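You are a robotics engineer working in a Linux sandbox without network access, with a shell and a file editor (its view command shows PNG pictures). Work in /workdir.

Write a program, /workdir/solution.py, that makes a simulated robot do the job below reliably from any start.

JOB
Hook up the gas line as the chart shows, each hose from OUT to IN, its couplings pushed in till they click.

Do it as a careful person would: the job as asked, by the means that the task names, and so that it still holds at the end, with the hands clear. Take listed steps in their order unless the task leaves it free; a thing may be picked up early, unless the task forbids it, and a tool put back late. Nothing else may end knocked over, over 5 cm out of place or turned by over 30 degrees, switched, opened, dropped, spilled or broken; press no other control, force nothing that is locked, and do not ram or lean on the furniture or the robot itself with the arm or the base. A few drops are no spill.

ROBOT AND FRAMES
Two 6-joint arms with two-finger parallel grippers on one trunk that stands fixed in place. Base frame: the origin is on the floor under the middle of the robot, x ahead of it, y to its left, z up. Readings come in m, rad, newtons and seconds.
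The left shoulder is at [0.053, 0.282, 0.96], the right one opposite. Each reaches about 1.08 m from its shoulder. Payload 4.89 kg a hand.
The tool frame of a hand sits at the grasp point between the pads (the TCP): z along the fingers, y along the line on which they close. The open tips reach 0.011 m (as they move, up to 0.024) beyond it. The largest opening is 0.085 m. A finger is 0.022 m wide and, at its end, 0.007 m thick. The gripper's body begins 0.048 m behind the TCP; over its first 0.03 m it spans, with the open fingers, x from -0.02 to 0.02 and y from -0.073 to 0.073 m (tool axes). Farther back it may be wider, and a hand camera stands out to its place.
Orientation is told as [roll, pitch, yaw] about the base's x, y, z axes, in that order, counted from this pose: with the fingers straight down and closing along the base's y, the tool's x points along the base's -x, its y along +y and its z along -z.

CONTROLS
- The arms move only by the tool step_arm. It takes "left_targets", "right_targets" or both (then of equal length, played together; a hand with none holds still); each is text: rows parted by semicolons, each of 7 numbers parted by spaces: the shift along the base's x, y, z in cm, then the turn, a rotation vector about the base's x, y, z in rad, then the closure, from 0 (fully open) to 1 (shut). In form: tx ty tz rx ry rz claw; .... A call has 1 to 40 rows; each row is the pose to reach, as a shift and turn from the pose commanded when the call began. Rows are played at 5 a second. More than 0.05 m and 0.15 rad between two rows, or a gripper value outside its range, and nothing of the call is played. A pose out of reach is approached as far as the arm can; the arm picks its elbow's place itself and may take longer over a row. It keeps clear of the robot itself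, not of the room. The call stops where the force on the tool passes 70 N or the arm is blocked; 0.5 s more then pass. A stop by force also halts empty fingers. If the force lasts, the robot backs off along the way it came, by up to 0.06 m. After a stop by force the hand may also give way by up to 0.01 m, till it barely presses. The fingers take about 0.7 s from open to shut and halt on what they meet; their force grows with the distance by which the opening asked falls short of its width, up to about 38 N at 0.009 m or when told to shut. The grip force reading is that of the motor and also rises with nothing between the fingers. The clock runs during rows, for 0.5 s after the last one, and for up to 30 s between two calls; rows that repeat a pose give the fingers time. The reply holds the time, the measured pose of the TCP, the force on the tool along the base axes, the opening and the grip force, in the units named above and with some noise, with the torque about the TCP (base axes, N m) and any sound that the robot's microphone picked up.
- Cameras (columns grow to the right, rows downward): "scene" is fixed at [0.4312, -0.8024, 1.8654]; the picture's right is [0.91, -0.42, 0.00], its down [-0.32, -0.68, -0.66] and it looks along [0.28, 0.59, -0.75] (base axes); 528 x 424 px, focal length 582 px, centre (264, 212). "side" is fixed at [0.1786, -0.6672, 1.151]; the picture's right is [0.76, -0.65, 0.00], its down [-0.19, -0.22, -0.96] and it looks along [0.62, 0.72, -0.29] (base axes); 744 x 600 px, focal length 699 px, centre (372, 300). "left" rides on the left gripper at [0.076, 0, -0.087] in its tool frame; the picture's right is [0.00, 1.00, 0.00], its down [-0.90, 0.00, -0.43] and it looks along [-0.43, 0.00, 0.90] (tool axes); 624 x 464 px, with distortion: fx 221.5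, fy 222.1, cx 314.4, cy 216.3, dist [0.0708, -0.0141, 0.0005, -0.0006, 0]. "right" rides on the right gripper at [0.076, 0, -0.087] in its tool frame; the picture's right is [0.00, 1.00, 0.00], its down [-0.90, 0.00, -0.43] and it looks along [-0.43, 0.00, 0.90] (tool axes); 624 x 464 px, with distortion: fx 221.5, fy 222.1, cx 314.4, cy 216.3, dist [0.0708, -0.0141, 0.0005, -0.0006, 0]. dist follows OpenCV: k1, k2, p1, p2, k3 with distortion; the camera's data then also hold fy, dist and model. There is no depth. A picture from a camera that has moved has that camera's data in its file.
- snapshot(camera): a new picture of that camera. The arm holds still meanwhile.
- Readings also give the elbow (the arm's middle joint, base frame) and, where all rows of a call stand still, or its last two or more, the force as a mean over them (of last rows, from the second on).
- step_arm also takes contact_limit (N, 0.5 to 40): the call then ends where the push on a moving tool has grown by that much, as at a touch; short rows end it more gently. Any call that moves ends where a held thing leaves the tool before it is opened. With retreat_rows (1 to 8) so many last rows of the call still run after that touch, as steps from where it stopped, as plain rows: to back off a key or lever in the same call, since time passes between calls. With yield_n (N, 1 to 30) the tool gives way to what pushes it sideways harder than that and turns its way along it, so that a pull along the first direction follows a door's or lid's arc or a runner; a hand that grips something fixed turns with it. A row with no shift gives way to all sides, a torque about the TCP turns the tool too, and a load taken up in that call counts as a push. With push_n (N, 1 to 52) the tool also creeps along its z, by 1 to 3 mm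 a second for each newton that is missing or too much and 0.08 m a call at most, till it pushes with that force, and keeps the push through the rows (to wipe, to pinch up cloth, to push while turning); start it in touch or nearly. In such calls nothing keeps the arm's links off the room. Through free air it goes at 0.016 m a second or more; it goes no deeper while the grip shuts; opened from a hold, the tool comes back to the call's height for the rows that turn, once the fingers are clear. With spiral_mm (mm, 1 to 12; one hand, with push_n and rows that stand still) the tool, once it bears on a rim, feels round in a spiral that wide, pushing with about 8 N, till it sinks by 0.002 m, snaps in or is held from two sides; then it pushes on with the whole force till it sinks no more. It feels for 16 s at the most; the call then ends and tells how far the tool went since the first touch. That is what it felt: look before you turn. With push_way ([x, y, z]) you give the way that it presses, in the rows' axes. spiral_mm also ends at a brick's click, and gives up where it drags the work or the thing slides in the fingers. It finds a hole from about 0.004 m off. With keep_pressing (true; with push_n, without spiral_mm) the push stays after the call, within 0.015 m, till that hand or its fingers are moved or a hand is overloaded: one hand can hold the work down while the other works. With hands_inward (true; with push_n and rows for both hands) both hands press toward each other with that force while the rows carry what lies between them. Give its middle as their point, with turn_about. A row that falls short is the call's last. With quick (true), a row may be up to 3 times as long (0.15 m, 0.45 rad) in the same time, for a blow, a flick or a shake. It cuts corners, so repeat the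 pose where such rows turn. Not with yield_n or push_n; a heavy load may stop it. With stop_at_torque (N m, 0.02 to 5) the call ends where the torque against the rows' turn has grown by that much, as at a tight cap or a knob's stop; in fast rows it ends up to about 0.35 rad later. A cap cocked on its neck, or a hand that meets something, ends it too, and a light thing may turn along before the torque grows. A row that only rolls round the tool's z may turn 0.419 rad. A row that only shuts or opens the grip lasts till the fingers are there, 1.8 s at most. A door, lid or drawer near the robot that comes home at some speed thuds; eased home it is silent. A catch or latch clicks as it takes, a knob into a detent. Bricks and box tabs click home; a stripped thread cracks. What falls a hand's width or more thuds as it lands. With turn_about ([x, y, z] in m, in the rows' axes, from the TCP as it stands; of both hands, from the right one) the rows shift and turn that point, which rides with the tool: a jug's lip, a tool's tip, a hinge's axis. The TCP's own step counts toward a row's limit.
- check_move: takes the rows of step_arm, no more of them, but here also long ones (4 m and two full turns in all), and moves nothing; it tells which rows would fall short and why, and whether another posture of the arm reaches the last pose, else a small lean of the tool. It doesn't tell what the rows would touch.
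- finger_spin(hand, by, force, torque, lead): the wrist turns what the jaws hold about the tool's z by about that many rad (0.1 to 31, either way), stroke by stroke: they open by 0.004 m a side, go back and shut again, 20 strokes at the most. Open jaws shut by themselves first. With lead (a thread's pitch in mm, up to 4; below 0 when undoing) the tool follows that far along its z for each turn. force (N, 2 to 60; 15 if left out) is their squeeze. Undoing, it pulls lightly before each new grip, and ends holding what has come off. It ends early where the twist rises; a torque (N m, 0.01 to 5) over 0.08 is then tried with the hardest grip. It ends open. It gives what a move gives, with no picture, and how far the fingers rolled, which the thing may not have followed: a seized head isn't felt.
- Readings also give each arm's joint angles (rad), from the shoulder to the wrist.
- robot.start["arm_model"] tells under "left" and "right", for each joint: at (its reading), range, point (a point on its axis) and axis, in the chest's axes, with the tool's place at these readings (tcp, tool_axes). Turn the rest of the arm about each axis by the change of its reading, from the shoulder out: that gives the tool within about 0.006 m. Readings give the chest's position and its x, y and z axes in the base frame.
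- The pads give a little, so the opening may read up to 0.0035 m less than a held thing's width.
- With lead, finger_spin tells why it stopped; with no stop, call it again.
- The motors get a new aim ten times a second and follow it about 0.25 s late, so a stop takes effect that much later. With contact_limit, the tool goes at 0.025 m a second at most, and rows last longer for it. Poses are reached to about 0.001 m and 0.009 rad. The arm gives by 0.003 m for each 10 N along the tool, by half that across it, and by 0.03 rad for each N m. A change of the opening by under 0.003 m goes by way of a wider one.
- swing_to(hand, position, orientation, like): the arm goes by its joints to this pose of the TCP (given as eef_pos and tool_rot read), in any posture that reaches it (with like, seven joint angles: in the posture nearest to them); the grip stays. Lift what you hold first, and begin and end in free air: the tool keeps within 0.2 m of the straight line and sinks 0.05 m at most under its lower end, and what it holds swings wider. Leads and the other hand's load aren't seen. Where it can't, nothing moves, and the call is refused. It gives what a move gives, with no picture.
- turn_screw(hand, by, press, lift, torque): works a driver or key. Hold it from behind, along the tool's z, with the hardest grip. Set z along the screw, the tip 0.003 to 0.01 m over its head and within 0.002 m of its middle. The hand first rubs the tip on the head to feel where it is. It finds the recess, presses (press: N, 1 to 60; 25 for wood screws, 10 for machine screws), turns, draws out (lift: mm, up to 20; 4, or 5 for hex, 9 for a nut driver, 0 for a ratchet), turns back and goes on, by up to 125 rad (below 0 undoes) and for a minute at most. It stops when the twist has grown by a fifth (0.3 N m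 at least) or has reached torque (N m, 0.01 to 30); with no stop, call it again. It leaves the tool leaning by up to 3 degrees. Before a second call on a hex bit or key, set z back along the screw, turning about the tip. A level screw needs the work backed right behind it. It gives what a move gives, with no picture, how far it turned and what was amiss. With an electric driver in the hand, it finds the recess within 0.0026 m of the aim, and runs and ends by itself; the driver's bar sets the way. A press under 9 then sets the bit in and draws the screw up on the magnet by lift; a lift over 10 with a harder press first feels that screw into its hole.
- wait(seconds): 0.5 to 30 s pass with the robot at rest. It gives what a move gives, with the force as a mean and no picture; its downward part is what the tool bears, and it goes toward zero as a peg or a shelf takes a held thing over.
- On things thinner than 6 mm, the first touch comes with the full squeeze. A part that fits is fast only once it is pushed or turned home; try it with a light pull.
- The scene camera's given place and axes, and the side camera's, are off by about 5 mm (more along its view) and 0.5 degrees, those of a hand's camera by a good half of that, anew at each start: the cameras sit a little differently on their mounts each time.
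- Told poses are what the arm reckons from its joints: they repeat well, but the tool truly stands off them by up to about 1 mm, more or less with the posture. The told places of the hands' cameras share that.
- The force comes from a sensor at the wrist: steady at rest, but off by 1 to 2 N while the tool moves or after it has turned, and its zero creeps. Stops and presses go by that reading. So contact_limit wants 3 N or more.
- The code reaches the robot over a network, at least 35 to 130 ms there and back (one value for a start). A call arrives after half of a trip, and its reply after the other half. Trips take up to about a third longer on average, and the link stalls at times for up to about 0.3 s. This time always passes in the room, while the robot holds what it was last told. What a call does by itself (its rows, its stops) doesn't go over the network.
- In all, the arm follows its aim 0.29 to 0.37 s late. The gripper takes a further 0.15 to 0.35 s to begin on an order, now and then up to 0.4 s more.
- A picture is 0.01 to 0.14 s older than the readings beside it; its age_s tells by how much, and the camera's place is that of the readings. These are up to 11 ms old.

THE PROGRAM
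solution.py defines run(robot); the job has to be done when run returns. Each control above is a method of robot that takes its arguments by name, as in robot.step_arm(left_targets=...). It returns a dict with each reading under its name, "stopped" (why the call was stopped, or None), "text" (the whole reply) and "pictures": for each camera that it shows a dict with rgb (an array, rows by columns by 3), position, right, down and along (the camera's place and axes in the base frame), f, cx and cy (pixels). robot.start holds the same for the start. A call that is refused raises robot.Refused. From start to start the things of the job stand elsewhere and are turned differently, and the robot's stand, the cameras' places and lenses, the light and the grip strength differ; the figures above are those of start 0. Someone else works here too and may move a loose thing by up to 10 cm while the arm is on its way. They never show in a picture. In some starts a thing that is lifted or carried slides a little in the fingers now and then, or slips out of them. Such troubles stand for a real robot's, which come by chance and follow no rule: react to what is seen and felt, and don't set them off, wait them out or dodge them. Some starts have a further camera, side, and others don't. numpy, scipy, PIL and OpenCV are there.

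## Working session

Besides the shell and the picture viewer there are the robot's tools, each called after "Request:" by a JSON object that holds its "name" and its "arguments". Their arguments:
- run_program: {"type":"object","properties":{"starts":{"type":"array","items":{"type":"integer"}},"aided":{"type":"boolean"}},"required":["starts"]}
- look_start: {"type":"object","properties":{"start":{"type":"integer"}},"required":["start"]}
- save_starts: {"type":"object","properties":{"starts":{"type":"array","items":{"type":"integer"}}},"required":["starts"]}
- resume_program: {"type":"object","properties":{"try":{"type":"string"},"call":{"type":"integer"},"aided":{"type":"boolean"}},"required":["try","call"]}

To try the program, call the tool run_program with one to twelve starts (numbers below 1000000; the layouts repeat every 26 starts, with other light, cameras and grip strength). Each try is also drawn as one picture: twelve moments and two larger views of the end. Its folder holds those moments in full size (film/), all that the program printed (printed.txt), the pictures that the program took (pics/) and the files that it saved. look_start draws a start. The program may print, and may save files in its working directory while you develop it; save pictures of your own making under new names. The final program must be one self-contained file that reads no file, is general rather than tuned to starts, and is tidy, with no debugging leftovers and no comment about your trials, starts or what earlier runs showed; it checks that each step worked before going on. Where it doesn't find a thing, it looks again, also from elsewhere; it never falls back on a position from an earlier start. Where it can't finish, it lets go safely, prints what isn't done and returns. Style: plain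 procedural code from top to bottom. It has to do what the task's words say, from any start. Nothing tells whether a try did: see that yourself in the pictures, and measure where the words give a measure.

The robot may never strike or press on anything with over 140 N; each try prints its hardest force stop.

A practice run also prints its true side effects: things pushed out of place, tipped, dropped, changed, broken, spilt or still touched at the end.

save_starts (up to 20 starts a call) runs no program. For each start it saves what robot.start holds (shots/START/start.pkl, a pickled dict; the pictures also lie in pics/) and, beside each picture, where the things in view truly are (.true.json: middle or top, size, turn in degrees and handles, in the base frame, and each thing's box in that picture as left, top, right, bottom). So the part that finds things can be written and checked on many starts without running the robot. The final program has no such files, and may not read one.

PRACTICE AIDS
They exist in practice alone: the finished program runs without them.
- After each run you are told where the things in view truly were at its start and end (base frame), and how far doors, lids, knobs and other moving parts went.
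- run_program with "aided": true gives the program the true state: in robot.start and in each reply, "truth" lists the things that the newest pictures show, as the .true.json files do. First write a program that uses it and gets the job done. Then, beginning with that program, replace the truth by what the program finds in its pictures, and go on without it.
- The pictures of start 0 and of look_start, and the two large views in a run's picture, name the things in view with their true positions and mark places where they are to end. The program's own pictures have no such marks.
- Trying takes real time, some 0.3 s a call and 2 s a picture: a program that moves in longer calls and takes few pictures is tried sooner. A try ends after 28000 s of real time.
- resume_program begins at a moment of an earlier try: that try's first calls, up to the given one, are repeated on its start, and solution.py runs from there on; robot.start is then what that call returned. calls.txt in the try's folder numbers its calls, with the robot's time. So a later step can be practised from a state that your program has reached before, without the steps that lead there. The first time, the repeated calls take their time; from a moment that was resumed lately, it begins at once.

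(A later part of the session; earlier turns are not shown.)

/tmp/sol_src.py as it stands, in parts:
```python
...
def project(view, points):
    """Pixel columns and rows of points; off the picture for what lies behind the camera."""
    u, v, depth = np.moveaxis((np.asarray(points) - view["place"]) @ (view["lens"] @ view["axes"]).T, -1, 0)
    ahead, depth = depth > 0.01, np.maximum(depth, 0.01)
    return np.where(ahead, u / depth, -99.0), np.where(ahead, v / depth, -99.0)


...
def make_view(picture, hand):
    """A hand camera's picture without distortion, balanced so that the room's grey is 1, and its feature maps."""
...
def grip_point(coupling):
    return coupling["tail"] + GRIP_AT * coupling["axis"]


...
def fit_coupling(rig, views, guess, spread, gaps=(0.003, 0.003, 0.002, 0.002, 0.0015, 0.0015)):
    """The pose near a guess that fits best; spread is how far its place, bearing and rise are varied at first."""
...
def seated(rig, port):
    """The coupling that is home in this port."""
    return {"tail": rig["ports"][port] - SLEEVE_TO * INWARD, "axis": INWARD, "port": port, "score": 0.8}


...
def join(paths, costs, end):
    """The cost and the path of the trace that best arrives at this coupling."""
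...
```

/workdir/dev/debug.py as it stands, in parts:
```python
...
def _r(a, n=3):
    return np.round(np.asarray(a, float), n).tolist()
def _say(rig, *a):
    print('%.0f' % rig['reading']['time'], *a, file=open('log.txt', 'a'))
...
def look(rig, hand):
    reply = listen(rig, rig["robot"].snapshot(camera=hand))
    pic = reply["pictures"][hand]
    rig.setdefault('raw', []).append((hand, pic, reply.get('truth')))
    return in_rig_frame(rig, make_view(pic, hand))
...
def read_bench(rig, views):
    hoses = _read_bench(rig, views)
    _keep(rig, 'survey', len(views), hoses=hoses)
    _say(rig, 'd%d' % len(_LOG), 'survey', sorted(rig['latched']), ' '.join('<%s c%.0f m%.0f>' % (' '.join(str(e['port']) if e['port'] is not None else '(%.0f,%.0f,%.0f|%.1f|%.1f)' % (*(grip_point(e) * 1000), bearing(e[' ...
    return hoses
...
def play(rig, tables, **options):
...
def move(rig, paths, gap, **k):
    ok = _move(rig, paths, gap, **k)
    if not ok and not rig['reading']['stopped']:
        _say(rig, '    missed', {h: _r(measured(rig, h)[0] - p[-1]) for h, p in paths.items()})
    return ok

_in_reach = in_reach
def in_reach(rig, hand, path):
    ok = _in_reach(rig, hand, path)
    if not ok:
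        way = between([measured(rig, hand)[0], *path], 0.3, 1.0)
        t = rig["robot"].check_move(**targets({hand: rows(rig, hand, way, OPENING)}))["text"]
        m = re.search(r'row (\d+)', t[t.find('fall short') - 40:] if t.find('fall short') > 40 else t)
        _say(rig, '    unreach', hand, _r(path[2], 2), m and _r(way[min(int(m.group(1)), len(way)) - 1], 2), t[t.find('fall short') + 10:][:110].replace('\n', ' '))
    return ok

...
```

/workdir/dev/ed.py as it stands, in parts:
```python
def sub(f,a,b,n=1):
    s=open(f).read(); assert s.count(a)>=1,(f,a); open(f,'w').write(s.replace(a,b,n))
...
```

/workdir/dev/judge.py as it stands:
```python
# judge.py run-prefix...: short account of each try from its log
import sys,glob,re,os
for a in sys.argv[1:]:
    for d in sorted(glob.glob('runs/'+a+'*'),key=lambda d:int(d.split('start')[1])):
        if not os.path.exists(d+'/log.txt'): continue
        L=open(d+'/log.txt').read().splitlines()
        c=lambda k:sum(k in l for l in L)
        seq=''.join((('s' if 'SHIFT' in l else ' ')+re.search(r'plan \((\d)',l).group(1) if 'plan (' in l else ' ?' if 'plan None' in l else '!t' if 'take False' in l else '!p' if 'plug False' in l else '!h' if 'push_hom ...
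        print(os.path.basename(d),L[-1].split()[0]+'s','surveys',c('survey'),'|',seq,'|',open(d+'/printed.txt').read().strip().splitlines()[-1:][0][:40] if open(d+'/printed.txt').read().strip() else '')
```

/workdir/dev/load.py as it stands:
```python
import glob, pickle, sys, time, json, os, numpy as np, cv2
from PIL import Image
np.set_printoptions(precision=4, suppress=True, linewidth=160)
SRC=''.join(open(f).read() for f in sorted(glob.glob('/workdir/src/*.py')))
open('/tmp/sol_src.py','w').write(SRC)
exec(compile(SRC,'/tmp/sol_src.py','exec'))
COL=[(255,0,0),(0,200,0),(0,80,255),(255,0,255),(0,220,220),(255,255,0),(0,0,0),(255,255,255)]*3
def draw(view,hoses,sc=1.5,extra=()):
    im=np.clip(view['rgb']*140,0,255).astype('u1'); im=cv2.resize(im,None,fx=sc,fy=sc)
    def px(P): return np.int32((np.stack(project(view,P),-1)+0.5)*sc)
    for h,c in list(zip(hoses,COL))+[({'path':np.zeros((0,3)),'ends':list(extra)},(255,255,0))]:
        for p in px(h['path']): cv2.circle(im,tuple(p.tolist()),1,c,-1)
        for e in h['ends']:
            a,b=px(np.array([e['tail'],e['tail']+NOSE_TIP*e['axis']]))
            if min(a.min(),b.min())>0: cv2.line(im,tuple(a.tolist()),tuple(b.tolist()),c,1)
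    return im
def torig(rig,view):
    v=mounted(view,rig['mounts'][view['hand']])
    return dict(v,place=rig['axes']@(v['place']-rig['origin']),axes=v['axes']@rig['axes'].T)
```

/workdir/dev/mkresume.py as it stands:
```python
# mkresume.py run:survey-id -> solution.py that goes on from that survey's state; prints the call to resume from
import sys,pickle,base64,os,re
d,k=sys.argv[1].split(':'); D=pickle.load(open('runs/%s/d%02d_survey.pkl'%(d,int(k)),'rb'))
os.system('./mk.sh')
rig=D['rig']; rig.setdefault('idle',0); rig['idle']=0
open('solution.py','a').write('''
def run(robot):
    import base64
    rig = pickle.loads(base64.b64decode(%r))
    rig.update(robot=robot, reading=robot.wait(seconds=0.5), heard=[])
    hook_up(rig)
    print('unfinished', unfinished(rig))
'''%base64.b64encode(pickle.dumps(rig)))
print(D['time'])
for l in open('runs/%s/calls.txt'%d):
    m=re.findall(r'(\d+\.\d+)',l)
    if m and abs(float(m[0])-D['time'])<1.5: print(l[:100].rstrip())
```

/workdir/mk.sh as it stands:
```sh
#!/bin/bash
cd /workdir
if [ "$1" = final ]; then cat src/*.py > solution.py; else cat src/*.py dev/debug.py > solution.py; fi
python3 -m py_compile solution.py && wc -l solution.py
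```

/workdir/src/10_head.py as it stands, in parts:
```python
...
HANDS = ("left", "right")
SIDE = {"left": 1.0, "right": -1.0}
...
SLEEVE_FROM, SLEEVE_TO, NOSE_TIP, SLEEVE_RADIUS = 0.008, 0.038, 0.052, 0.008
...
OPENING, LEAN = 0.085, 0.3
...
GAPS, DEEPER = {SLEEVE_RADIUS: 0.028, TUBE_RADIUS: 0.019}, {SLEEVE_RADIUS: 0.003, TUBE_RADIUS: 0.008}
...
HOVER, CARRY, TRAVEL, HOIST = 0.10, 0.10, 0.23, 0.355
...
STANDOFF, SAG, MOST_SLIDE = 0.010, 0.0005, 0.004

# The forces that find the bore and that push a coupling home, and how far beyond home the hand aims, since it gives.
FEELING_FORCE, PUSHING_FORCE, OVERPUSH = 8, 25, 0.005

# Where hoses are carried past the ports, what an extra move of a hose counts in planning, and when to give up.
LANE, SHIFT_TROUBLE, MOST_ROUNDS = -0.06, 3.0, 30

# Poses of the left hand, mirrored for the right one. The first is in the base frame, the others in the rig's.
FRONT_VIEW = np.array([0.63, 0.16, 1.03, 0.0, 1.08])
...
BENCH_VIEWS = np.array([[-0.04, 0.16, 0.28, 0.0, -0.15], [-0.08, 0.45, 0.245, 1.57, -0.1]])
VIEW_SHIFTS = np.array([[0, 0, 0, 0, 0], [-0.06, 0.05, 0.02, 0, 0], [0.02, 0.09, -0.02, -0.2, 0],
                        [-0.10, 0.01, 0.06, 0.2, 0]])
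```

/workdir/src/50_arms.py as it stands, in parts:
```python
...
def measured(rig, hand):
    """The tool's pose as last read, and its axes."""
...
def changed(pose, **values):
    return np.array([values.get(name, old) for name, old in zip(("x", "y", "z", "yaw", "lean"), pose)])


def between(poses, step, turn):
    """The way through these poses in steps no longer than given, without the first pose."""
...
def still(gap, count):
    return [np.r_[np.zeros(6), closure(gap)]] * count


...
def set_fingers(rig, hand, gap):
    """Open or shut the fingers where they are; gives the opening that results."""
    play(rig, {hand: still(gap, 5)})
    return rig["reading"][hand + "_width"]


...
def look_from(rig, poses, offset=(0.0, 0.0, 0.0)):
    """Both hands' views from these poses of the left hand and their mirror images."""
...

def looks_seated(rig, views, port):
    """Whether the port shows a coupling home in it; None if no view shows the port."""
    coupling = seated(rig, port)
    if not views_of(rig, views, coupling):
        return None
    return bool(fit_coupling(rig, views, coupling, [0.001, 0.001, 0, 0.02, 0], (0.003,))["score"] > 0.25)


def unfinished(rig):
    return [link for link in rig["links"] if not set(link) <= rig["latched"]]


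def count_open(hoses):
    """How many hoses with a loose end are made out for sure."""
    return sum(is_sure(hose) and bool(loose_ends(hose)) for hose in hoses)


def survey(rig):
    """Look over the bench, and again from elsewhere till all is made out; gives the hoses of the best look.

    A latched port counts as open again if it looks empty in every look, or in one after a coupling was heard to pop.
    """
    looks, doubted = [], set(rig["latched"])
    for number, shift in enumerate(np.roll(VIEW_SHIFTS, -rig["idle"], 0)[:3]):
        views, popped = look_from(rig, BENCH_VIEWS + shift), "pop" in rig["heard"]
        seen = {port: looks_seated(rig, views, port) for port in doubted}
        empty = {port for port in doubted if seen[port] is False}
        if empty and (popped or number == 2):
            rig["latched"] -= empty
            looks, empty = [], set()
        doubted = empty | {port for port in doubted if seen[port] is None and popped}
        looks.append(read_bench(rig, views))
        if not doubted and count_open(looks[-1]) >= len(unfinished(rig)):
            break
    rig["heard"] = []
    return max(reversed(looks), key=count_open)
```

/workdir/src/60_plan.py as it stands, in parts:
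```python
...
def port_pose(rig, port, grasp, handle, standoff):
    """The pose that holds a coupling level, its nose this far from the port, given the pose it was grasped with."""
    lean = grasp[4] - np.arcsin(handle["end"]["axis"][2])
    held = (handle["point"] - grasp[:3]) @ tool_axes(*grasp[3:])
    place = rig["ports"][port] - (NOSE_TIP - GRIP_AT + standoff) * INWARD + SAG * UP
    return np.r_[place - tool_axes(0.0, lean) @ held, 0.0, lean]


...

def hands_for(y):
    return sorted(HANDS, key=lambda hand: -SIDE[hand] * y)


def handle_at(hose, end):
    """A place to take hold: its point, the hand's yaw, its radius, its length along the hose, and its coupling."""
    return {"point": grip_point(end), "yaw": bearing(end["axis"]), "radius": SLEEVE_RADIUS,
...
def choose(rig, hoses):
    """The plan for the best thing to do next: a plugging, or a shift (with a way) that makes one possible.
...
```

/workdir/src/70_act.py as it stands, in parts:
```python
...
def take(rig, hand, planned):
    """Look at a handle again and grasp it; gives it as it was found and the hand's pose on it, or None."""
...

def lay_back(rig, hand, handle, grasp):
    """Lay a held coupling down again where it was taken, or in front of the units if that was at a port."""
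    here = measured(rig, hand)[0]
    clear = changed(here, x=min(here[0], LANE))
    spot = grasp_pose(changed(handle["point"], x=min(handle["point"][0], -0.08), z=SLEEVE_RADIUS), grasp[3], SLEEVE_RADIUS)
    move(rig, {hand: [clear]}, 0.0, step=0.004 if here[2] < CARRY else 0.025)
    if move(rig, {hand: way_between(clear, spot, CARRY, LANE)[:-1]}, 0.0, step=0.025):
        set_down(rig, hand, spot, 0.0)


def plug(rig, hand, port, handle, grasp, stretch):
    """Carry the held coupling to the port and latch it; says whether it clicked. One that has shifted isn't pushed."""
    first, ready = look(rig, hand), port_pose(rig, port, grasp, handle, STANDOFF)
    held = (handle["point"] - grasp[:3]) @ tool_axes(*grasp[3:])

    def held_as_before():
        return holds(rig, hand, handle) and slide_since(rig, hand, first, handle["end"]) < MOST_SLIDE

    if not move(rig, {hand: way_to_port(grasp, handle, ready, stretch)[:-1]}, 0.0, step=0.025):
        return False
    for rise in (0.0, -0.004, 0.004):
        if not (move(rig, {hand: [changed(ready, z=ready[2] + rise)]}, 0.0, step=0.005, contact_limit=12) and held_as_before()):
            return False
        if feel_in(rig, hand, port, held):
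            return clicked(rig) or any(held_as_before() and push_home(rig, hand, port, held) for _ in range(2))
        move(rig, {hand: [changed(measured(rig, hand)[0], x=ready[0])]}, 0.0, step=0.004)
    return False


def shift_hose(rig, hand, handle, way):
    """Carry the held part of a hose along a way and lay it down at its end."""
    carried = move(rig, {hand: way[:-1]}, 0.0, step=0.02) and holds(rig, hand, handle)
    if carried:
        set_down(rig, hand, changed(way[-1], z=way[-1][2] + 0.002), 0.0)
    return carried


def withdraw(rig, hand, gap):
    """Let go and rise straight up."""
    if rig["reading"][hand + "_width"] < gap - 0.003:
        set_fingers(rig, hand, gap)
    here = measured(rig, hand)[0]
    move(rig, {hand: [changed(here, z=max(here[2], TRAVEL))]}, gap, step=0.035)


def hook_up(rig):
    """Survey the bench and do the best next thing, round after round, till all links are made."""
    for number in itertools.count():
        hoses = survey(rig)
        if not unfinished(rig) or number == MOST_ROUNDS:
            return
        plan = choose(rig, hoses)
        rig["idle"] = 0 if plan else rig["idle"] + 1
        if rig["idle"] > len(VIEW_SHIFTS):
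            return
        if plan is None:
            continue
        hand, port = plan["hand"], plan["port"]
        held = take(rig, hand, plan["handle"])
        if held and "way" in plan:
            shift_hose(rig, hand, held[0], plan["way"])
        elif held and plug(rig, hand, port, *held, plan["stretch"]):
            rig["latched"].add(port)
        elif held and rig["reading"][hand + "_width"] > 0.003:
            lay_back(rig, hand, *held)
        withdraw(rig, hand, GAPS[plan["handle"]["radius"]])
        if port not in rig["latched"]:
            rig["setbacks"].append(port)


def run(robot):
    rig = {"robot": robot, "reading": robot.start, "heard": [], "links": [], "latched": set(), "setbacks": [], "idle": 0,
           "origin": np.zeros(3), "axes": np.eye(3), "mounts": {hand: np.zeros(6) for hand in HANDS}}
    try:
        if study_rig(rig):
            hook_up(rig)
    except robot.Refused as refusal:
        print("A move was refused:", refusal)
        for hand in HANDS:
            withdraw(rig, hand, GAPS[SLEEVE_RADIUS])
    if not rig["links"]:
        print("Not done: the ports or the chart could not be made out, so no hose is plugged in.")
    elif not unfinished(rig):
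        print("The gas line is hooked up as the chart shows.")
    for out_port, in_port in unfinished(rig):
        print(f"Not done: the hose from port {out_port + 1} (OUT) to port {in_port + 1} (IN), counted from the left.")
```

```bash
cd /workdir; cat > /tmp/e.py <<'EOF'
exec(open('dev/ed.py').read())
between('src/50_arms.py','def looks_seated(','def unfinished(','''def coupling_in(rig, views, port):
    """The coupling that these views show in the port, with how far it stands out from home; or None."""
    home = seated(rig, port)
    fit = fit_coupling(rig, views, home, [0.003, 0.001, 0, 0.03, 0], (0.003, 0.002, 0.0015))
    return dict(fit, port=port, out=(home["tail"] - fit["tail"])[0]) if fit["score"] > 0.4 else None


def check_ports(rig, views):
    """The latched couplings that have crept out and need a press; a port counts as open again if that is no help."""
    crept = []
    for port in sorted(rig["latched"]):
        coupling, y = coupling_in(rig, views, port), rig["ports"][port, 1]
        hand = hands_for(y)[0]
        for pose in CLOSE_VIEWS:
            if coupling is None and move(rig, {hand: [changed(pose, y=y + SIDE[hand] * pose[1])]}, OPENING):
                coupling = coupling_in(rig, [look(rig, hand)], port)
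        if coupling is None or (port in rig["pressed"] and coupling["out"] > UNLATCHED):
            rig["latched"].remove(port)
            rig["pressed"].discard(port)
        elif port not in rig["pressed"] and coupling["out"] > CREPT:
            crept.append(coupling)
    return crept


''')
between('src/50_arms.py','def survey(rig):',None,'''def survey(rig):
    """The hoses on the bench, looked at again from elsewhere till all are made out, and the couplings to press."""
    looks, crept = [], []
    for shift in np.roll(VIEW_SHIFTS, -rig["idle"], 0)[:3]:
        views = look_from(rig, BENCH_VIEWS + shift)
        if not looks:
            crept = check_ports(rig, views)
        looks.append(read_bench(rig, views))
        if crept or count_open(looks[-1]) >= len(unfinished(rig)):
            break
    return max(reversed(looks), key=count_open), crept

''')
sub('src/60_plan.py','''def hands_for(y):
    return sorted(HANDS, key=lambda hand: -SIDE[hand] * y)


''','')
sub('src/50_arms.py','def in_reach(','''def hands_for(y):
    """Both hands, the one nearer to this y first."""
    return sorted(HANDS, key=lambda hand: -SIDE[hand] * y)


def in_reach(''')
sub('src/10_head.py','''# The forces that find the bore and that push a coupling home, and how far beyond home the hand aims, since it gives.
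FEELING_FORCE, PUSHING_FORCE, OVERPUSH = 8, 25, 0.005
''','''# The forces that find the bore, that may be used to make a coupling click, and that then seat it on its stop.
FEELING_FORCE, PUSHING_FORCE, SEATING_FORCE = 8, 25, 18

# How far beyond home the hand aims, since it gives; how far out a coupling looks that has crept or come unlatched.
OVERPUSH, CREPT, UNLATCHED = 0.005, 0.0028, 0.0045
''')
sub('src/10_head.py','VIEW_SHIFTS =','''CLOSE_VIEWS = np.array([[-0.08, 0.0, TRAVEL, 0.0, 0.1], [-0.05, 0.03, TRAVEL, 0.0, -0.05]])
VIEW_SHIFTS =''')
sub('src/10_head.py',"# Poses of the left hand, mirrored for the right one. The first is in the base frame, the others in the rig's.",
"""# Poses of the left hand, mirrored for the right one. The first is in the base frame, the others in the rig's;
# the y of a close view is counted from the port that it looks at.""")
sub('src/70_act.py','def lay_back(','''def seat(rig, hand):
    """Press the held coupling firmly against its stop in the port."""
    play(rig, {hand: still(0.0, 3)}, push_n=SEATING_FORCE, push_way=rig["axes"][0].tolist())


def lay_back(''')
sub('src/70_act.py','''    first, ready = look(rig, hand), port_pose(rig, port, grasp, handle, STANDOFF)
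''','''    rig["heard"] = []
    first, ready = look(rig, hand), port_pose(rig, port, grasp, handle, STANDOFF)
''')
between('src/70_act.py','def withdraw(','def run(robot):','''def withdraw(rig, hand, gap):
    """Let go, back out along the fingers, so that a tube lying on them slides off, and rise."""
    if rig["reading"][hand + "_width"] < gap - 0.003:
        set_fingers(rig, hand, gap)
    here, axes = measured(rig, hand)
    back = here - np.r_[axes[:, 2], 0, 0] * np.clip(0.15 - here[2], 0, 0.09)
    move(rig, {hand: [back, changed(back, z=max(back[2], TRAVEL))]}, gap, step=0.025)


def press_again(rig, coupling):
    """Take a coupling that has crept out of its port and seat it again."""
    hand = hands_for(coupling["tail"][1])[0]
    if take(rig, hand, {"point": grip_point(coupling), "yaw": 0.0, "radius": SLEEVE_RADIUS, "end": coupling}):
        seat(rig, hand)
    withdraw(rig, hand, GAPS[SLEEVE_RADIUS])
    rig["pressed"].add(coupling["port"])


def carry_out(rig, plan):
    """Do a plugging or a shift, and leave the hand empty and clear whatever comes of it."""
    hand, port = plan["hand"], plan["port"]
    held = take(rig, hand, plan["handle"])
    if held and "way" in plan:
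        shift_hose(rig, hand, held[0], plan["way"])
    elif held and plug(rig, hand, port, *held, plan["stretch"]):
        seat(rig, hand)
        rig["latched"].add(port)
    elif held and rig["reading"][hand + "_width"] > 0.003:
        lay_back(rig, hand, *held)
    withdraw(rig, hand, GAPS[plan["handle"]["radius"]])
    if port not in rig["latched"]:
        rig["setbacks"].append(port)


def hook_up(rig):
    """Survey the bench and do the best next thing, round after round, till all links are seen to be made."""
    for number in itertools.count():
        hoses, crept = survey(rig)
        if crept:
            press_again(rig, crept[0])
            continue
        if not unfinished(rig) or number >= MOST_ROUNDS:
            return
        plan = choose(rig, hoses)
        rig["idle"] = 0 if plan else rig["idle"] + 1
        if rig["idle"] > len(VIEW_SHIFTS):
            return
        if plan:
            carry_out(rig, plan)


''')
sub('src/70_act.py','''    rig = {"robot": robot, "reading": robot.start, "heard": [], "links": [], "latched": set(), "setbacks": [], "idle": 0,
''','''    rig = {"robot": robot, "reading": robot.start, "heard": [],
           "links": [], "latched": set(), "pressed": set(), "setbacks": [], "idle": 0,
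''')
sub('dev/mkresume.py',"rig.setdefault('idle',0);","rig.setdefault('pressed',set());")
open('dev/debug.py','a').write('''
_coupling_in = coupling_in
def coupling_in(rig, views, port):
    out = _coupling_in(rig, views, port)
    rig.setdefault('outs', []).append('%d:%s' % (port, out and '%.1f' % (1000 * out['out'])) + '*' * (len(views) == 1))
    return out
_check_ports = check_ports
def check_ports(rig, views):
    rig['outs'] = []
    before = set(rig['latched'])
    out = _check_ports(rig, views)
    _say(rig, '  ports', ' '.join(rig['outs']), 'CREPT' * bool(out), 'STRUCK' * (before != rig['latched']))
    return out
_seat = seat
def seat(rig, hand):
    a = measured(rig, hand)[0]
    _seat(rig, hand)
    _say(rig, '    seat', _r(1000 * (measured(rig, hand)[0] - a)[:3], 1))
''')
sub('dev/judge.py',"'*POP' if","'*CREPT' if 'CREPT' in l else '*STRUCK' if 'STRUCK' in l else '*POP' if")
EOF
python3 /tmp/e.py; ./mk.sh
cat > dev/t_empty.py <<'EOF'
exec(open('dev/load.py').read())
from multiprocessing import Pool
def one(f):
    D=pickle.load(open(f,'rb')); rig=D['rig']; views=[torig(rig,make_view(p,h)) for h,p,t in D['raw']]
    return [(f,k,fit_coupling(rig, views, seated(rig,k), [0.003, 0.001, 0, 0.03, 0], (0.003,0.002,0.0015))['score']) for k in range(8) if k not in rig['latched']]
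with Pool(2) as p: R=sum(p.map(one,sorted(glob.glob('runs/02[23]*/d*_survey.pkl'))),[])
print(len(R),np.percentile([r[2] for r in R],[50,90,99,100]),[(r[0][9:-11],r[1],round(r[2],2)) for r in R if r[2]>0.25])
EOF
python3 dev/t_empty.py; python3 dev/mkresume.py 023_start83:39
```

```text
1379 solution.py
1423 [0.0077 0.0247 0.0821 0.113 ] []
1379 solution.py
690.8
350 690.8 s step_arm
351 690.9 s snapshot
352 691.0 s snapshot
```

```bash
cd /workdir; python3 dev/mkresume.py 023_start83:41 >/dev/null; python3 - <<'EOF'
s=open('solution.py').read()
s=s.replace("""    hook_up(rig)
    print('unfinished'""","""    _say(rig, 'start', _r(measured(rig,'left')[0]), _r(rig['reading']['left_wrist_force'],1))
    look(rig, 'left')
    seat(rig, 'left')
    withdraw(rig, 'left', 0.028)
    _say(rig, 'up', _r(measured(rig,'left')[0]), _r(rig['reading']['left_wrist_force'],1))
    look(rig, 'left')
    hook_up(rig)
    print('unfinished'""")
open('solution.py','w').write(s)
EOF
```

```text
(no output)
```

Request:
{"name": "resume_program", "arguments": {"try": "023_start83", "call": 368}}

```text
start 83: the program ran to its end; ended at 1073 s after 215 calls; force stops 0; side effects: none; picture: runs/025_start83/film.png
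truly, at the start (base frame, m): amber hose middle [0.738, 0.302, 0.731]; hose coupling middle [0.818, 0.395, 0.733], turned -64.0 degrees; hose coupling middle [0.864, 0.312, 0.733], turned -65.0 degrees; amber hose middle [0.685, 0.208, 0.731]; hose coupling middle [0.784, 0.133, 0.733], turned -150.0 degrees; hose coupling middle [0.702, 0.083, 0.733], turned -151.0 degrees; amber hose middle [0.828, -0.396, 0.729]; hose coupling middle [0.936, -0.333, 0.733], turned -83.0 degrees; hose coupling middle [0.949, -0.428, 0.733], turned -83.0 degrees; amber hose middle [0.685, -0.12, 0.729]; hose coupling middle [0.633, -0.006, 0.733], turned 2.0 degrees; hose coupling middle [0.729, -0.003, 0.733], turned 2.0 degrees
truly, at the end (base frame, m): amber hose middle [0.756, 0.116, 0.76]; hose coupling middle [0.855, 0.229, 0.767], turned 92.0 degrees; hose coupling middle [0.855, 0.024, 0.767], turned -91.0 degrees; amber hose middle [0.748, 0.06, 0.748]; hose coupling middle [0.857, 0.139, 0.767], turned -90.0 degrees; hose coupling middle [0.857, -0.024, 0.767], turned -90.0 degrees; amber hose middle [0.745, -0.185, 0.748]; hose coupling middle [0.857, -0.115, 0.767], turned -90.0 degrees; hose coupling middle [0.855, -0.254, 0.767], turned -89.0 degrees; amber hose middle [0.772, -0.057, 0.749]; hose coupling middle [0.857, 0.091, 0.767], turned -89.0 degrees; hose coupling middle [0.857, -0.206, 0.767], turned -91.0 degrees; notebook middle [1.13, 0.47, 0.731], turned -86.0 degrees
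unfinished []
```

```bash
cd /workdir; cut -c1-230 runs/025_start83/log.txt
```

```text
741 start [-0.021, 0.153, 0.06, 0.001, 0.387] [-24.0, 7.1, 2.4]
742      ['push_n', 'push_way'] [-0.021, 0.153, 0.06, 0.001, 0.391] [-19.4, 6.4, 1.9] 0.0157 []
742     seat [0.0, 0.1, -0.2]
748     missed {'left': [0.003, -0.005, -0.015, -0.016, -0.031]}
748 up [-0.053, 0.148, 0.215, -0.013, 0.365] [-2.4, -7.3, -27.4]
751      [] [-0.038, 0.163, 0.296, -0.002, -0.112] [0.8, -0.5, 1.9] 0.0848 ['heard: pop']
751     missed {'left': [0.002, 0.003, 0.016, -0.002, 0.038], 'right': [-0.001, -0.0, 0.0, 0.0, 0.01]}
761   ports 0:2.5 1:None 1:None* 1:None* 2:1.4 3:2.4 4:4.5 5:1.3 6:0.6 7:1.8 CREPT STRUCK
761 d1 survey [0, 2, 3, 4, 5, 6, 7] <0 3 c28 m27> <4 (-118,146,8|0.0|0.9) c14 m41>
768   d2 close ([-0.4, 1.3, 0.0], 41.9, (0.0, 0.98))
768    take False [-0.028, -0.01, 0.13, -0.001, 0.302] [0.2, 0.5, 0.5] 0.0285
776   ports 0:2.8 2:1.4 3:2.9 4:4.9 5:1.4 6:0.6 7:2.2 CREPT STRUCK
776 d3 survey [0, 2, 3, 5, 6, 7] <0 3 c27 m28> <(-22,-11,40|-0.1|0.9) (-118,145,8|0.0|0.9) c15 m40>
783   d4 close ([1.3, 0.1, 0.0], 42.1, (0.0, 0.96))
783    take False [-0.026, 0.243, 0.131, 0.002, 0.3] [0.2, -0.2, 1.0] 0.0285
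793   ports 0:2.6 2:1.1 3:2.4 5:0.8 6:0.7 7:2.1  
793 d5 survey [0, 2, 3, 5, 6, 7] <0 3 c27 m28> <(-23,-10,41|-0.0|0.9) (-119,146,8|0.0|0.9) c15 m40>
793     unreach right [-0.03, -0.01, 0.06, -0.04, 0.3] [-0.11, 0.28, 0.36, 0.0, 0.27] : row 8, 9 (row 8: joint 3 at its end (1 is at the shoulder); short by 0.108 m and 0.017 rad; another posture 
793   plan (4, 'left', [-0.023, -0.01, 0.041], -0.04, 0.008, 'plug 0.1') [(4, 2.0), (1, 6.0)]
800   d6 close ([1.1, 0.2, 0.0], 40.8, (0.03, 0.97))
816      [] [-0.111, 0.035, 0.217, -0.005, 0.269] [-0.3, 0.1, -0.3] 0.0157 ['heard: pop']
821     slide 0.1
830      ['push_n', 'push_way', 'spiral_mm'] [-0.027, -0.009, 0.058, -0.009, 0.239] [-0.9, -0.2, -0.2] 0.0157 ['the left tool went since the first touch: [0.0052, 0.0001, 0.0005]', 'stopped in row 2 (left hand): sank']
830    feel_in True [-0.027, -0.009, 0.058, -0.009, 0.239] [-0.9, -0.2, -0.2] 0.0157
830     slide 0.0
830     inbore left 4 [-22.6, -0.8, 0.7] [-0.009, 0.239]
833      ['contact_limit'] [-0.023, -0.01, 0.058, 0.004, 0.237] [-17.5, 3.8, 2.8] 0.0157 ['heard: snap']
833     missed {'left': [-0.006, -0.001, -0.0, 0.004, -0.007]}
833    push_home True [-0.023, -0.01, 0.058, 0.004, 0.237] [-17.5, 3.8, 2.8] 0.0157
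833     pushed True [-18.6, -1.7, 0.4] [0.004, 0.237]
835      ['push_n', 'push_way'] [-0.023, -0.01, 0.058, 0.004, 0.237] [-17.5, 3.7, 2.6] 0.0157 []
835     seat [0.0, 0.0, 0.0]
840     missed {'left': [0.006, 0.001, -0.0, 0.0, 0.004]}
854      [] [-0.07, -0.062, 0.232, -0.167, 0.052] [27.8, -38.5, 0.6] 0.0813 [' arm can: row 12 (row 12: the arm would meet the other arm; short by 0.037 m and 0.14 rad)']
854     missed {'right': [0.01, -0.052, 0.002, -0.167, -0.048]}
855      [] [-0.07, -0.061, 0.232, -0.16, 0.051] [25.9, -38.3, 1.0] 0.0813 ['e arm can: row 1 (row 1: the arm would meet the other arm; short by 0.014 m and 0.105 rad)']
855     missed {'right': [-0.02, -0.021, 0.002, -0.16, 0.101]}
855   ports 0:2.9 2:1.4 3:None 3:1.9* 4:None 5:1.2 6:1.0 7:2.7  STRUCK
855 d7 survey [0, 2, 3, 5, 6, 7] <0 3 c26 m29> <(-19,-10,42|-0.0|0.9) (-162,140,8|0.1|0.3) c31 m24>
855     unreach right [-0.02, -0.01, 0.06, -0.05, 0.3] [-0.02, -0.01, 0.23, -0.05, 0.3] : row 1, 2, 3, 4, 5, 6, 7, 8, 9, 10, 11, 12 (row 1: the arm would meet the other arm; short by 0.068 m and 0.2
855     unreach left [-0.02, -0.01, 0.06, -0.05, 0.3] [-0.02, -0.01, 0.23, -0.05, 0.3] : row 1, 2, 3, 4, 5, 6, 7, 9, 10, 11, 12 (row 1: the arm would meet the other arm; short by 0.084 m and 0.175 
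855     unreach right [-0.02, -0.01, 0.06, -0.05, 0.3] [-0.02, -0.01, 0.23, -0.05, 0.3] : row 1, 2, 3 (row 1: the arm would meet the other arm; short by 0.068 m and 0.279 rad; no clear posture reach
855     unreach left [-0.02, -0.01, 0.06, -0.05, 0.3] [-0.02, -0.01, 0.23, -0.05, 0.3] : row 1, 2, 3 (row 1: the arm would meet the other arm; short by 0.084 m and 0.175 rad; no clear posture reach
855     unreach left [-0.09, 0.0, 0.06, -0.15, 0.0] [-0.09, 0.0, 0.23, -0.15, 0.0] : row 1, 2, 3 (row 1: the arm would meet the other arm; short by 0.048 m and 0.175 rad; no clear posture reach
855     unreach right [-0.09, 0.0, 0.06, -0.15, 0.0] [-0.09, 0.0, 0.23, -0.15, 0.0] : row 1, 2, 3 (row 1: the arm would meet the other arm; short by 0.065 m and 0.07 rad; no clear posture reache
855     unreach right [-0.18, -0.02, 0.02, -0.06, 0.0] [-0.18, -0.02, 0.23, -0.06, 0.0] : row 1, 2, 3 (row 1: the arm would meet the other arm; short by 0.114 m and 0.122 rad; no clear posture reach
855     unreach left [-0.18, -0.02, 0.02, -0.06, 0.0] [-0.18, -0.02, 0.23, -0.06, 0.0] : row 1, 2, 3 (row 1: the arm would meet the other arm; short by 0.112 m and 0.14 rad; no clear posture reache
855     unreach left [-0.23, 0.0, 0.02, -0.63, 0.0] [-0.23, 0.0, 0.23, -0.63, 0.0] : row 1, 2, 3 (row 1: the arm would meet the other arm; short by 0.152 m and 0.611 rad; another posture of the
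855     unreach right [-0.23, 0.0, 0.02, -0.63, 0.0] [-0.23, 0.0, 0.23, -0.63, 0.0] : row 1, 2, 3 (row 1: the arm would meet the other arm; short by 0.172 m and 0.471 rad; another posture of the
855     unreach left [-0.24, 0.02, 0.02, -0.97, 0.0] [-0.24, 0.02, 0.23, -0.97, 0.0] : row 1, 2, 3 (row 1: the arm would meet the other arm; short by 0.161 m and 0.942 rad; another posture of the
855     unreach right [-0.24, 0.02, 0.02, -0.97, 0.0] [-0.24, 0.02, 0.23, -0.97, 0.0] : row 1, 2, 3 (row 1: the arm would meet the other arm; short by 0.189 m and 0.82 rad; another posture of the 
855     unreach right [-0.2, -0.01, 0.03, -0.39, 0.0] [-0.2, -0.01, 0.23, -0.39, 0.0] : row 1, 2, 3 (row 1: the arm would meet the other arm; short by 0.142 m and 0.227 rad; no clear posture reach
855     unreach left [-0.2, -0.01, 0.03, -0.39, 0.0] [-0.2, -0.01, 0.23, -0.39, 0.0] : row 1, 2, 3 (row 1: the arm would meet the other arm; short by 0.132 m and 0.367 rad; no clear posture reach
855     unreach left [-0.11, 0.0, 0.05, 0.02, 0.0] [-0.11, 0.0, 0.23, 0.02, 0.0] : row 1, 2, 3 (row 1: the arm would meet the other arm; short by 0.05 m and 0.14 rad; no clear posture reaches
855     unreach right [-0.11, 0.0, 0.05, 0.02, 0.0] [-0.11, 0.0, 0.23, 0.02, 0.0] : row 1, 2, 3 (row 1: the arm would meet the other arm; short by 0.074 m and 0.175 rad; no clear posture reach
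855     unreach right [-0.07, -0.0, 0.06, -0.2, 0.0] [-0.07, -0.0, 0.23, -0.2, 0.0] : row 1, 2, 3 (row 1: the arm would meet the other arm; short by 0.059 m and 0.07 rad; no clear posture reache
855     unreach left [-0.07, -0.0, 0.06, -0.2, 0.0] [-0.07, -0.0, 0.23, -0.2, 0.0] : row 1, 2, 3 (row 1: the arm would meet the other arm; short by 0.053 m and 0.209 rad; no clear posture reach
855     unreach right [-0.2, 0.13, 0.02, 0.41, 0.0] [-0.2, 0.13, 0.23, 0.41, 0.0] : row 1, 2, 3 (row 1: the arm would meet the other arm; short by 0.232 m and 0.576 rad; another posture of the
855   plan (1, 'left', [-0.197, 0.133, 0.003], 0.41, 0.003, 'SHIFT [-0.247, 0.183, 0.024, 0.263, 0.0]') [(4, 2.0), (1, 6.0)]
865     missed {'left': [0.004, -0.011, 0.001, 0.036, -0.033]}
867   d8 close ([-0.2, 0.5, 0.0], 3.0, None)
891   ports 0:2.5 2:1.3 3:2.9 5:1.3 6:0.8 7:2.4 CREPT 
891 d9 survey [0, 2, 3, 5, 6, 7] <0 3 c26 m29> <6 2 c45 m10> <(-18,-9,42|-0.1|0.9) (-214,184,8|0.8|1.0) c13 m42>
898   d10 close ([1.7, 0.0, 0.0], 42.0, (0.0, 1.0))
898    take False [-0.027, 0.039, 0.131, 0.001, 0.305] [-0.4, 0.4, -1.6] 0.0288
907   ports 0:2.8 2:0.8 3:2.4 5:1.0 6:0.8 7:2.2  
907 d11 survey [0, 2, 3, 5, 6, 7] <0 3 c27 m28> <(-18,-11,42|-0.1|0.9) (-214,184,8|0.8|1.0) c15 m40>
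907   plan (4, 'right', [-0.057, -0.005, 0.04], -0.3, 0.003, 'SHIFT [-0.232, -0.005, 0.024, -0.22, 0.0]') [(4, 2.0), (1, 6.7)]
914   d12 close ([0.4, 1.3, 0.0], 39.7, None)
924      [] [-0.232, -0.005, 0.085, -0.223, -0.005] [0.2, 0.2, -0.8] 0.0048 ['heard: pop']
941   ports 0:2.5 2:1.6 3:2.3 5:1.2 6:0.7 7:2.2  
941 d13 survey [0, 2, 3, 5, 6, 7] <0 3 c26 m29> <(-194,1,8|0.3|0.9) (-188,132,9|-0.2|0.8) c36 m19>
941     unreach right [-0.2, -0.0, 0.03, 0.32, 0.3] [-0.11, 0.28, 0.36, 0.0, 0.31] : row 8, 9 (row 8: joint 3 at its end (1 is at the shoulder); short by 0.09 m and 0.105 rad; another posture o
941   plan (4, 'left', [-0.194, 0.001, 0.008], 0.32, 0.008, 'plug 0.1') [(4, 2.7), (1, 6.7)]
948   d14 close ([-0.3, 0.5, -0.1], 8.0, (0.0, 1.0))
969     slide 0.1
978      ['push_n', 'push_way', 'spiral_mm'] [-0.028, -0.01, 0.06, 0.009, 0.293] [0.0, 0.1, 0.4] 0.0157 ['the left tool went since the first touch: [0.0023, -0.0004, -0.0006]', 'stopped in row 2 (left hand): sank']
978    feel_in True [-0.028, -0.01, 0.06, 0.009, 0.293] [0.0, 0.1, 0.4] 0.0157
978     slide 0.6
978     inbore left 4 [-22.6, -0.1, -0.3] [0.009, 0.293]
980      ['contact_limit'] [-0.024, -0.01, 0.062, 0.002, 0.258] [-17.5, 3.1, 1.8] 0.0157 ['heard: snap']
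980     missed {'left': [-0.006, -0.0, 0.0, 0.002, -0.009]}
980    push_home True [-0.024, -0.01, 0.062, 0.002, 0.258] [-17.5, 3.1, 1.8] 0.0157
980     pushed True [-18.7, 0.0, 0.7] [0.002, 0.258]
982      ['push_n', 'push_way'] [-0.024, -0.01, 0.062, 0.002, 0.258] [-17.8, 3.1, 1.9] 0.0157 []
982     seat [0.0, 0.0, 0.0]
987     missed {'left': [0.006, -0.0, 0.0, 0.001, 0.008]}
994   ports 0:3.0 2:0.9 3:2.5 4:1.1 5:1.2 6:0.8 7:2.5  
994 d15 survey [0, 2, 3, 4, 5, 6, 7] <0 3 c25 m30> <4 (-143,155,9|0.0|0.4) c26 m29>
994   plan (1, 'left', [-0.209, 0.135, 0.003], 0.8, 0.003, 'SHIFT [-0.259, 0.035, 0.024, 0.8, 0.0]') [(1, -2.4)]
1000   d16 close ([0.3, -0.3, 0.0], 3.0, None)
1026   ports 0:2.3 2:1.0 3:1.8 4:0.5 5:1.0 6:0.7 7:2.1  
1026 d17 survey [0, 2, 3, 4, 5, 6, 7] <0 3 c27 m28> <4 (-196,84,8|0.5|0.9) c14 m16>
1026   plan (1, 'left', [-0.196, 0.084, 0.008], 0.47, 0.008, 'plug None') [(1, -1.7)]
1033   d18 close ([0.2, 1.3, 0.0], 8.0, (0.0, 1.03))
1046     slide 1.8
1056      ['push_n', 'push_way', 'spiral_mm'] [-0.027, 0.154, 0.062, -0.007, 0.265] [-0.1, 0.2, 0.1] 0.0157 ['the left tool went since the first touch: [0.0052, 0.0004, 0.0016]', 'stopped in row 2 (left hand): sank']
1056    feel_in True [-0.027, 0.154, 0.062, -0.007, 0.265] [-0.1, 0.2, 0.1] 0.0157
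1056     slide 1.6
1056     inbore left 1 [-21.9, 1.3, 1.1] [-0.007, 0.265]
1059      ['contact_limit'] [-0.023, 0.153, 0.062, 0.002, 0.272] [-15.8, 1.8, 2.1] 0.0157 ['heard: snap']
1059     missed {'left': [-0.004, -0.0, 0.0, 0.002, -0.01]}
1059    push_home True [-0.023, 0.153, 0.062, 0.002, 0.272] [-15.8, 1.8, 2.1] 0.0157
1059     pushed True [-17.7, 0.8, 0.8] [0.002, 0.272]
1060      ['push_n', 'push_way'] [-0.023, 0.153, 0.062, 0.002, 0.27] [-18.0, 2.1, 2.8] 0.0157 []
1060     seat [0.0, 0.0, 0.1]
1066     missed {'left': [0.005, 0.0, -0.001, 0.0, 0.014]}
1073   ports 0:2.1 1:0.7 2:0.8 3:2.2 4:-0.1 5:0.9 6:1.1 7:2.4  
1073 d19 survey [0, 1, 2, 3, 4, 5, 6, 7] <3 0 c26 m29>
```

```bash
cd /workdir; ls runs/025_start83/pics | grep png | head -8 | tr '\n' ' '; ls runs/025_start83/film; grep -n -E "^[0-9]+ (84[0-9]|85[0-5])\." runs/025_start83/calls.txt | tr '\n' ';'; ls runs/025_start83/pics | grep png | sed -n '28,48p' | tr '\n' ' '
```

```text
418_left.png 422_left.png 425_left.png 426_right.png 428_left.png 429_right.png 431_left.png 433_left.png 00_0s.png
01_37s.png
02_79s.png
03_109s.png
04_169s.png
05_248s.png
06_357s.png
07_494s.png
08_681s.png
09_818s.png
10_963s.png
11_1073s.png
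423:423 843.1 s step_arm;424:424 843.2 s snapshot;425:425 843.4 s snapshot;426:426 846.8 s step_arm;427:427 846.9 s snapshot;428:428 847.1 s snapshot;429:429 850.7 s step_arm;430:430 850.9 s snapshot;431:431 854.1 s step_arm;432:432 855.1 s step_arm;526_left.png 536_left.png 537_right.png 539_left.png 540_right.png 542_left.png 545_left.png 546_right.png 549_left.png 550_right.png 555_right.png 565_left.png 566_right.png 568_left.png 569_right.png 574_left.png 578_left.png 583_left.png 585_left.png 591_left.png 592_right.png 
```

```bash
cd /workdir; ls runs/025_start83/pics | grep png | sed -n '16,28p' | tr '\n' ' '; python3 - <<'EOF'
from PIL import Image
import numpy as np
ims=[np.array(Image.open('runs/025_start83/pics/%s_left.png'%k).convert('RGB')) for k in (418,422)]
Image.fromarray(np.hstack(ims)).save('v/a.png')
EOF
```

```text
449_right.png 451_left.png 452_right.png 457_left.png 461_left.png 466_left.png 468_left.png 474_left.png 475_right.png 477_left.png 478_right.png 480_left.png 526_left.png 
```

View /workdir/v/a.png

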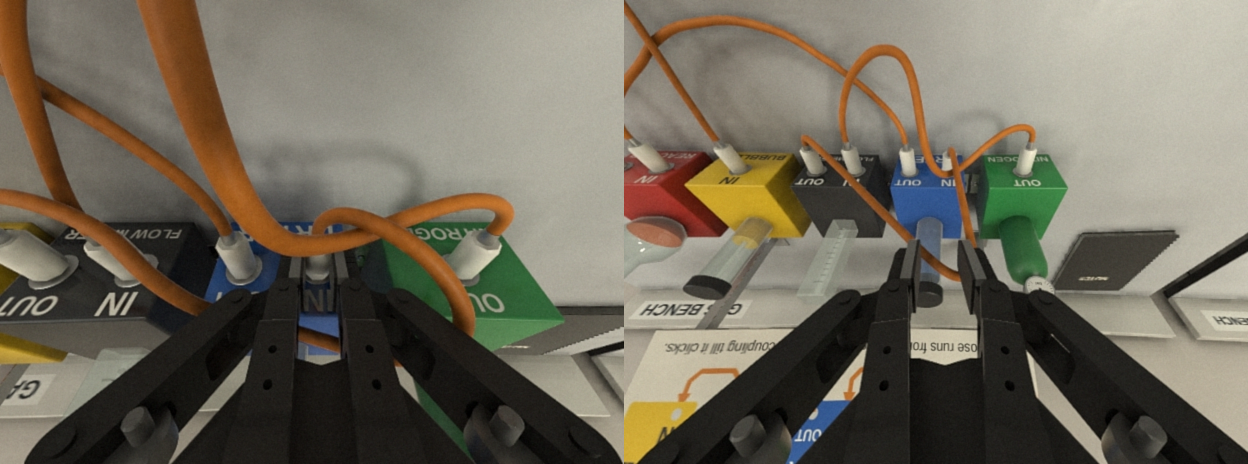

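```bash
cd /workdir; cat > /tmp/m.py <<'EOF'
exec(open('dev/load.py').read())
rig=pickle.load(open('runs/025_start83/d07_survey.pkl','rb'))['rig']
ims=[]
for k,h in ((474,'left'),(475,'right'),(477,'left'),(480,'left')):
    p=json.load(open('runs/025_start83/pics/%d_%s.json'%(k,h))); p['rgb']=np.array(Image.open('runs/025_start83/pics/%d_%s.png'%(k,h)).convert('RGB'))
    v=torig(rig,make_view(p,h)); im=np.clip(v['rgb']*140,0,255).astype('u1'); im[...,0]=np.where(v['hidden']>0,160,im[...,0])
    for u,w in zip(*project(v,rig['ports'])): cv2.circle(im,(int(u),int(w)),2,(0,255,0),-1)
    ims.append(im)
Image.fromarray(np.vstack([np.hstack(ims[:2]),np.hstack(ims[2:])])).save('v/a.png')
EOF
python3 /tmp/m.py
```

```text
(no output)
```

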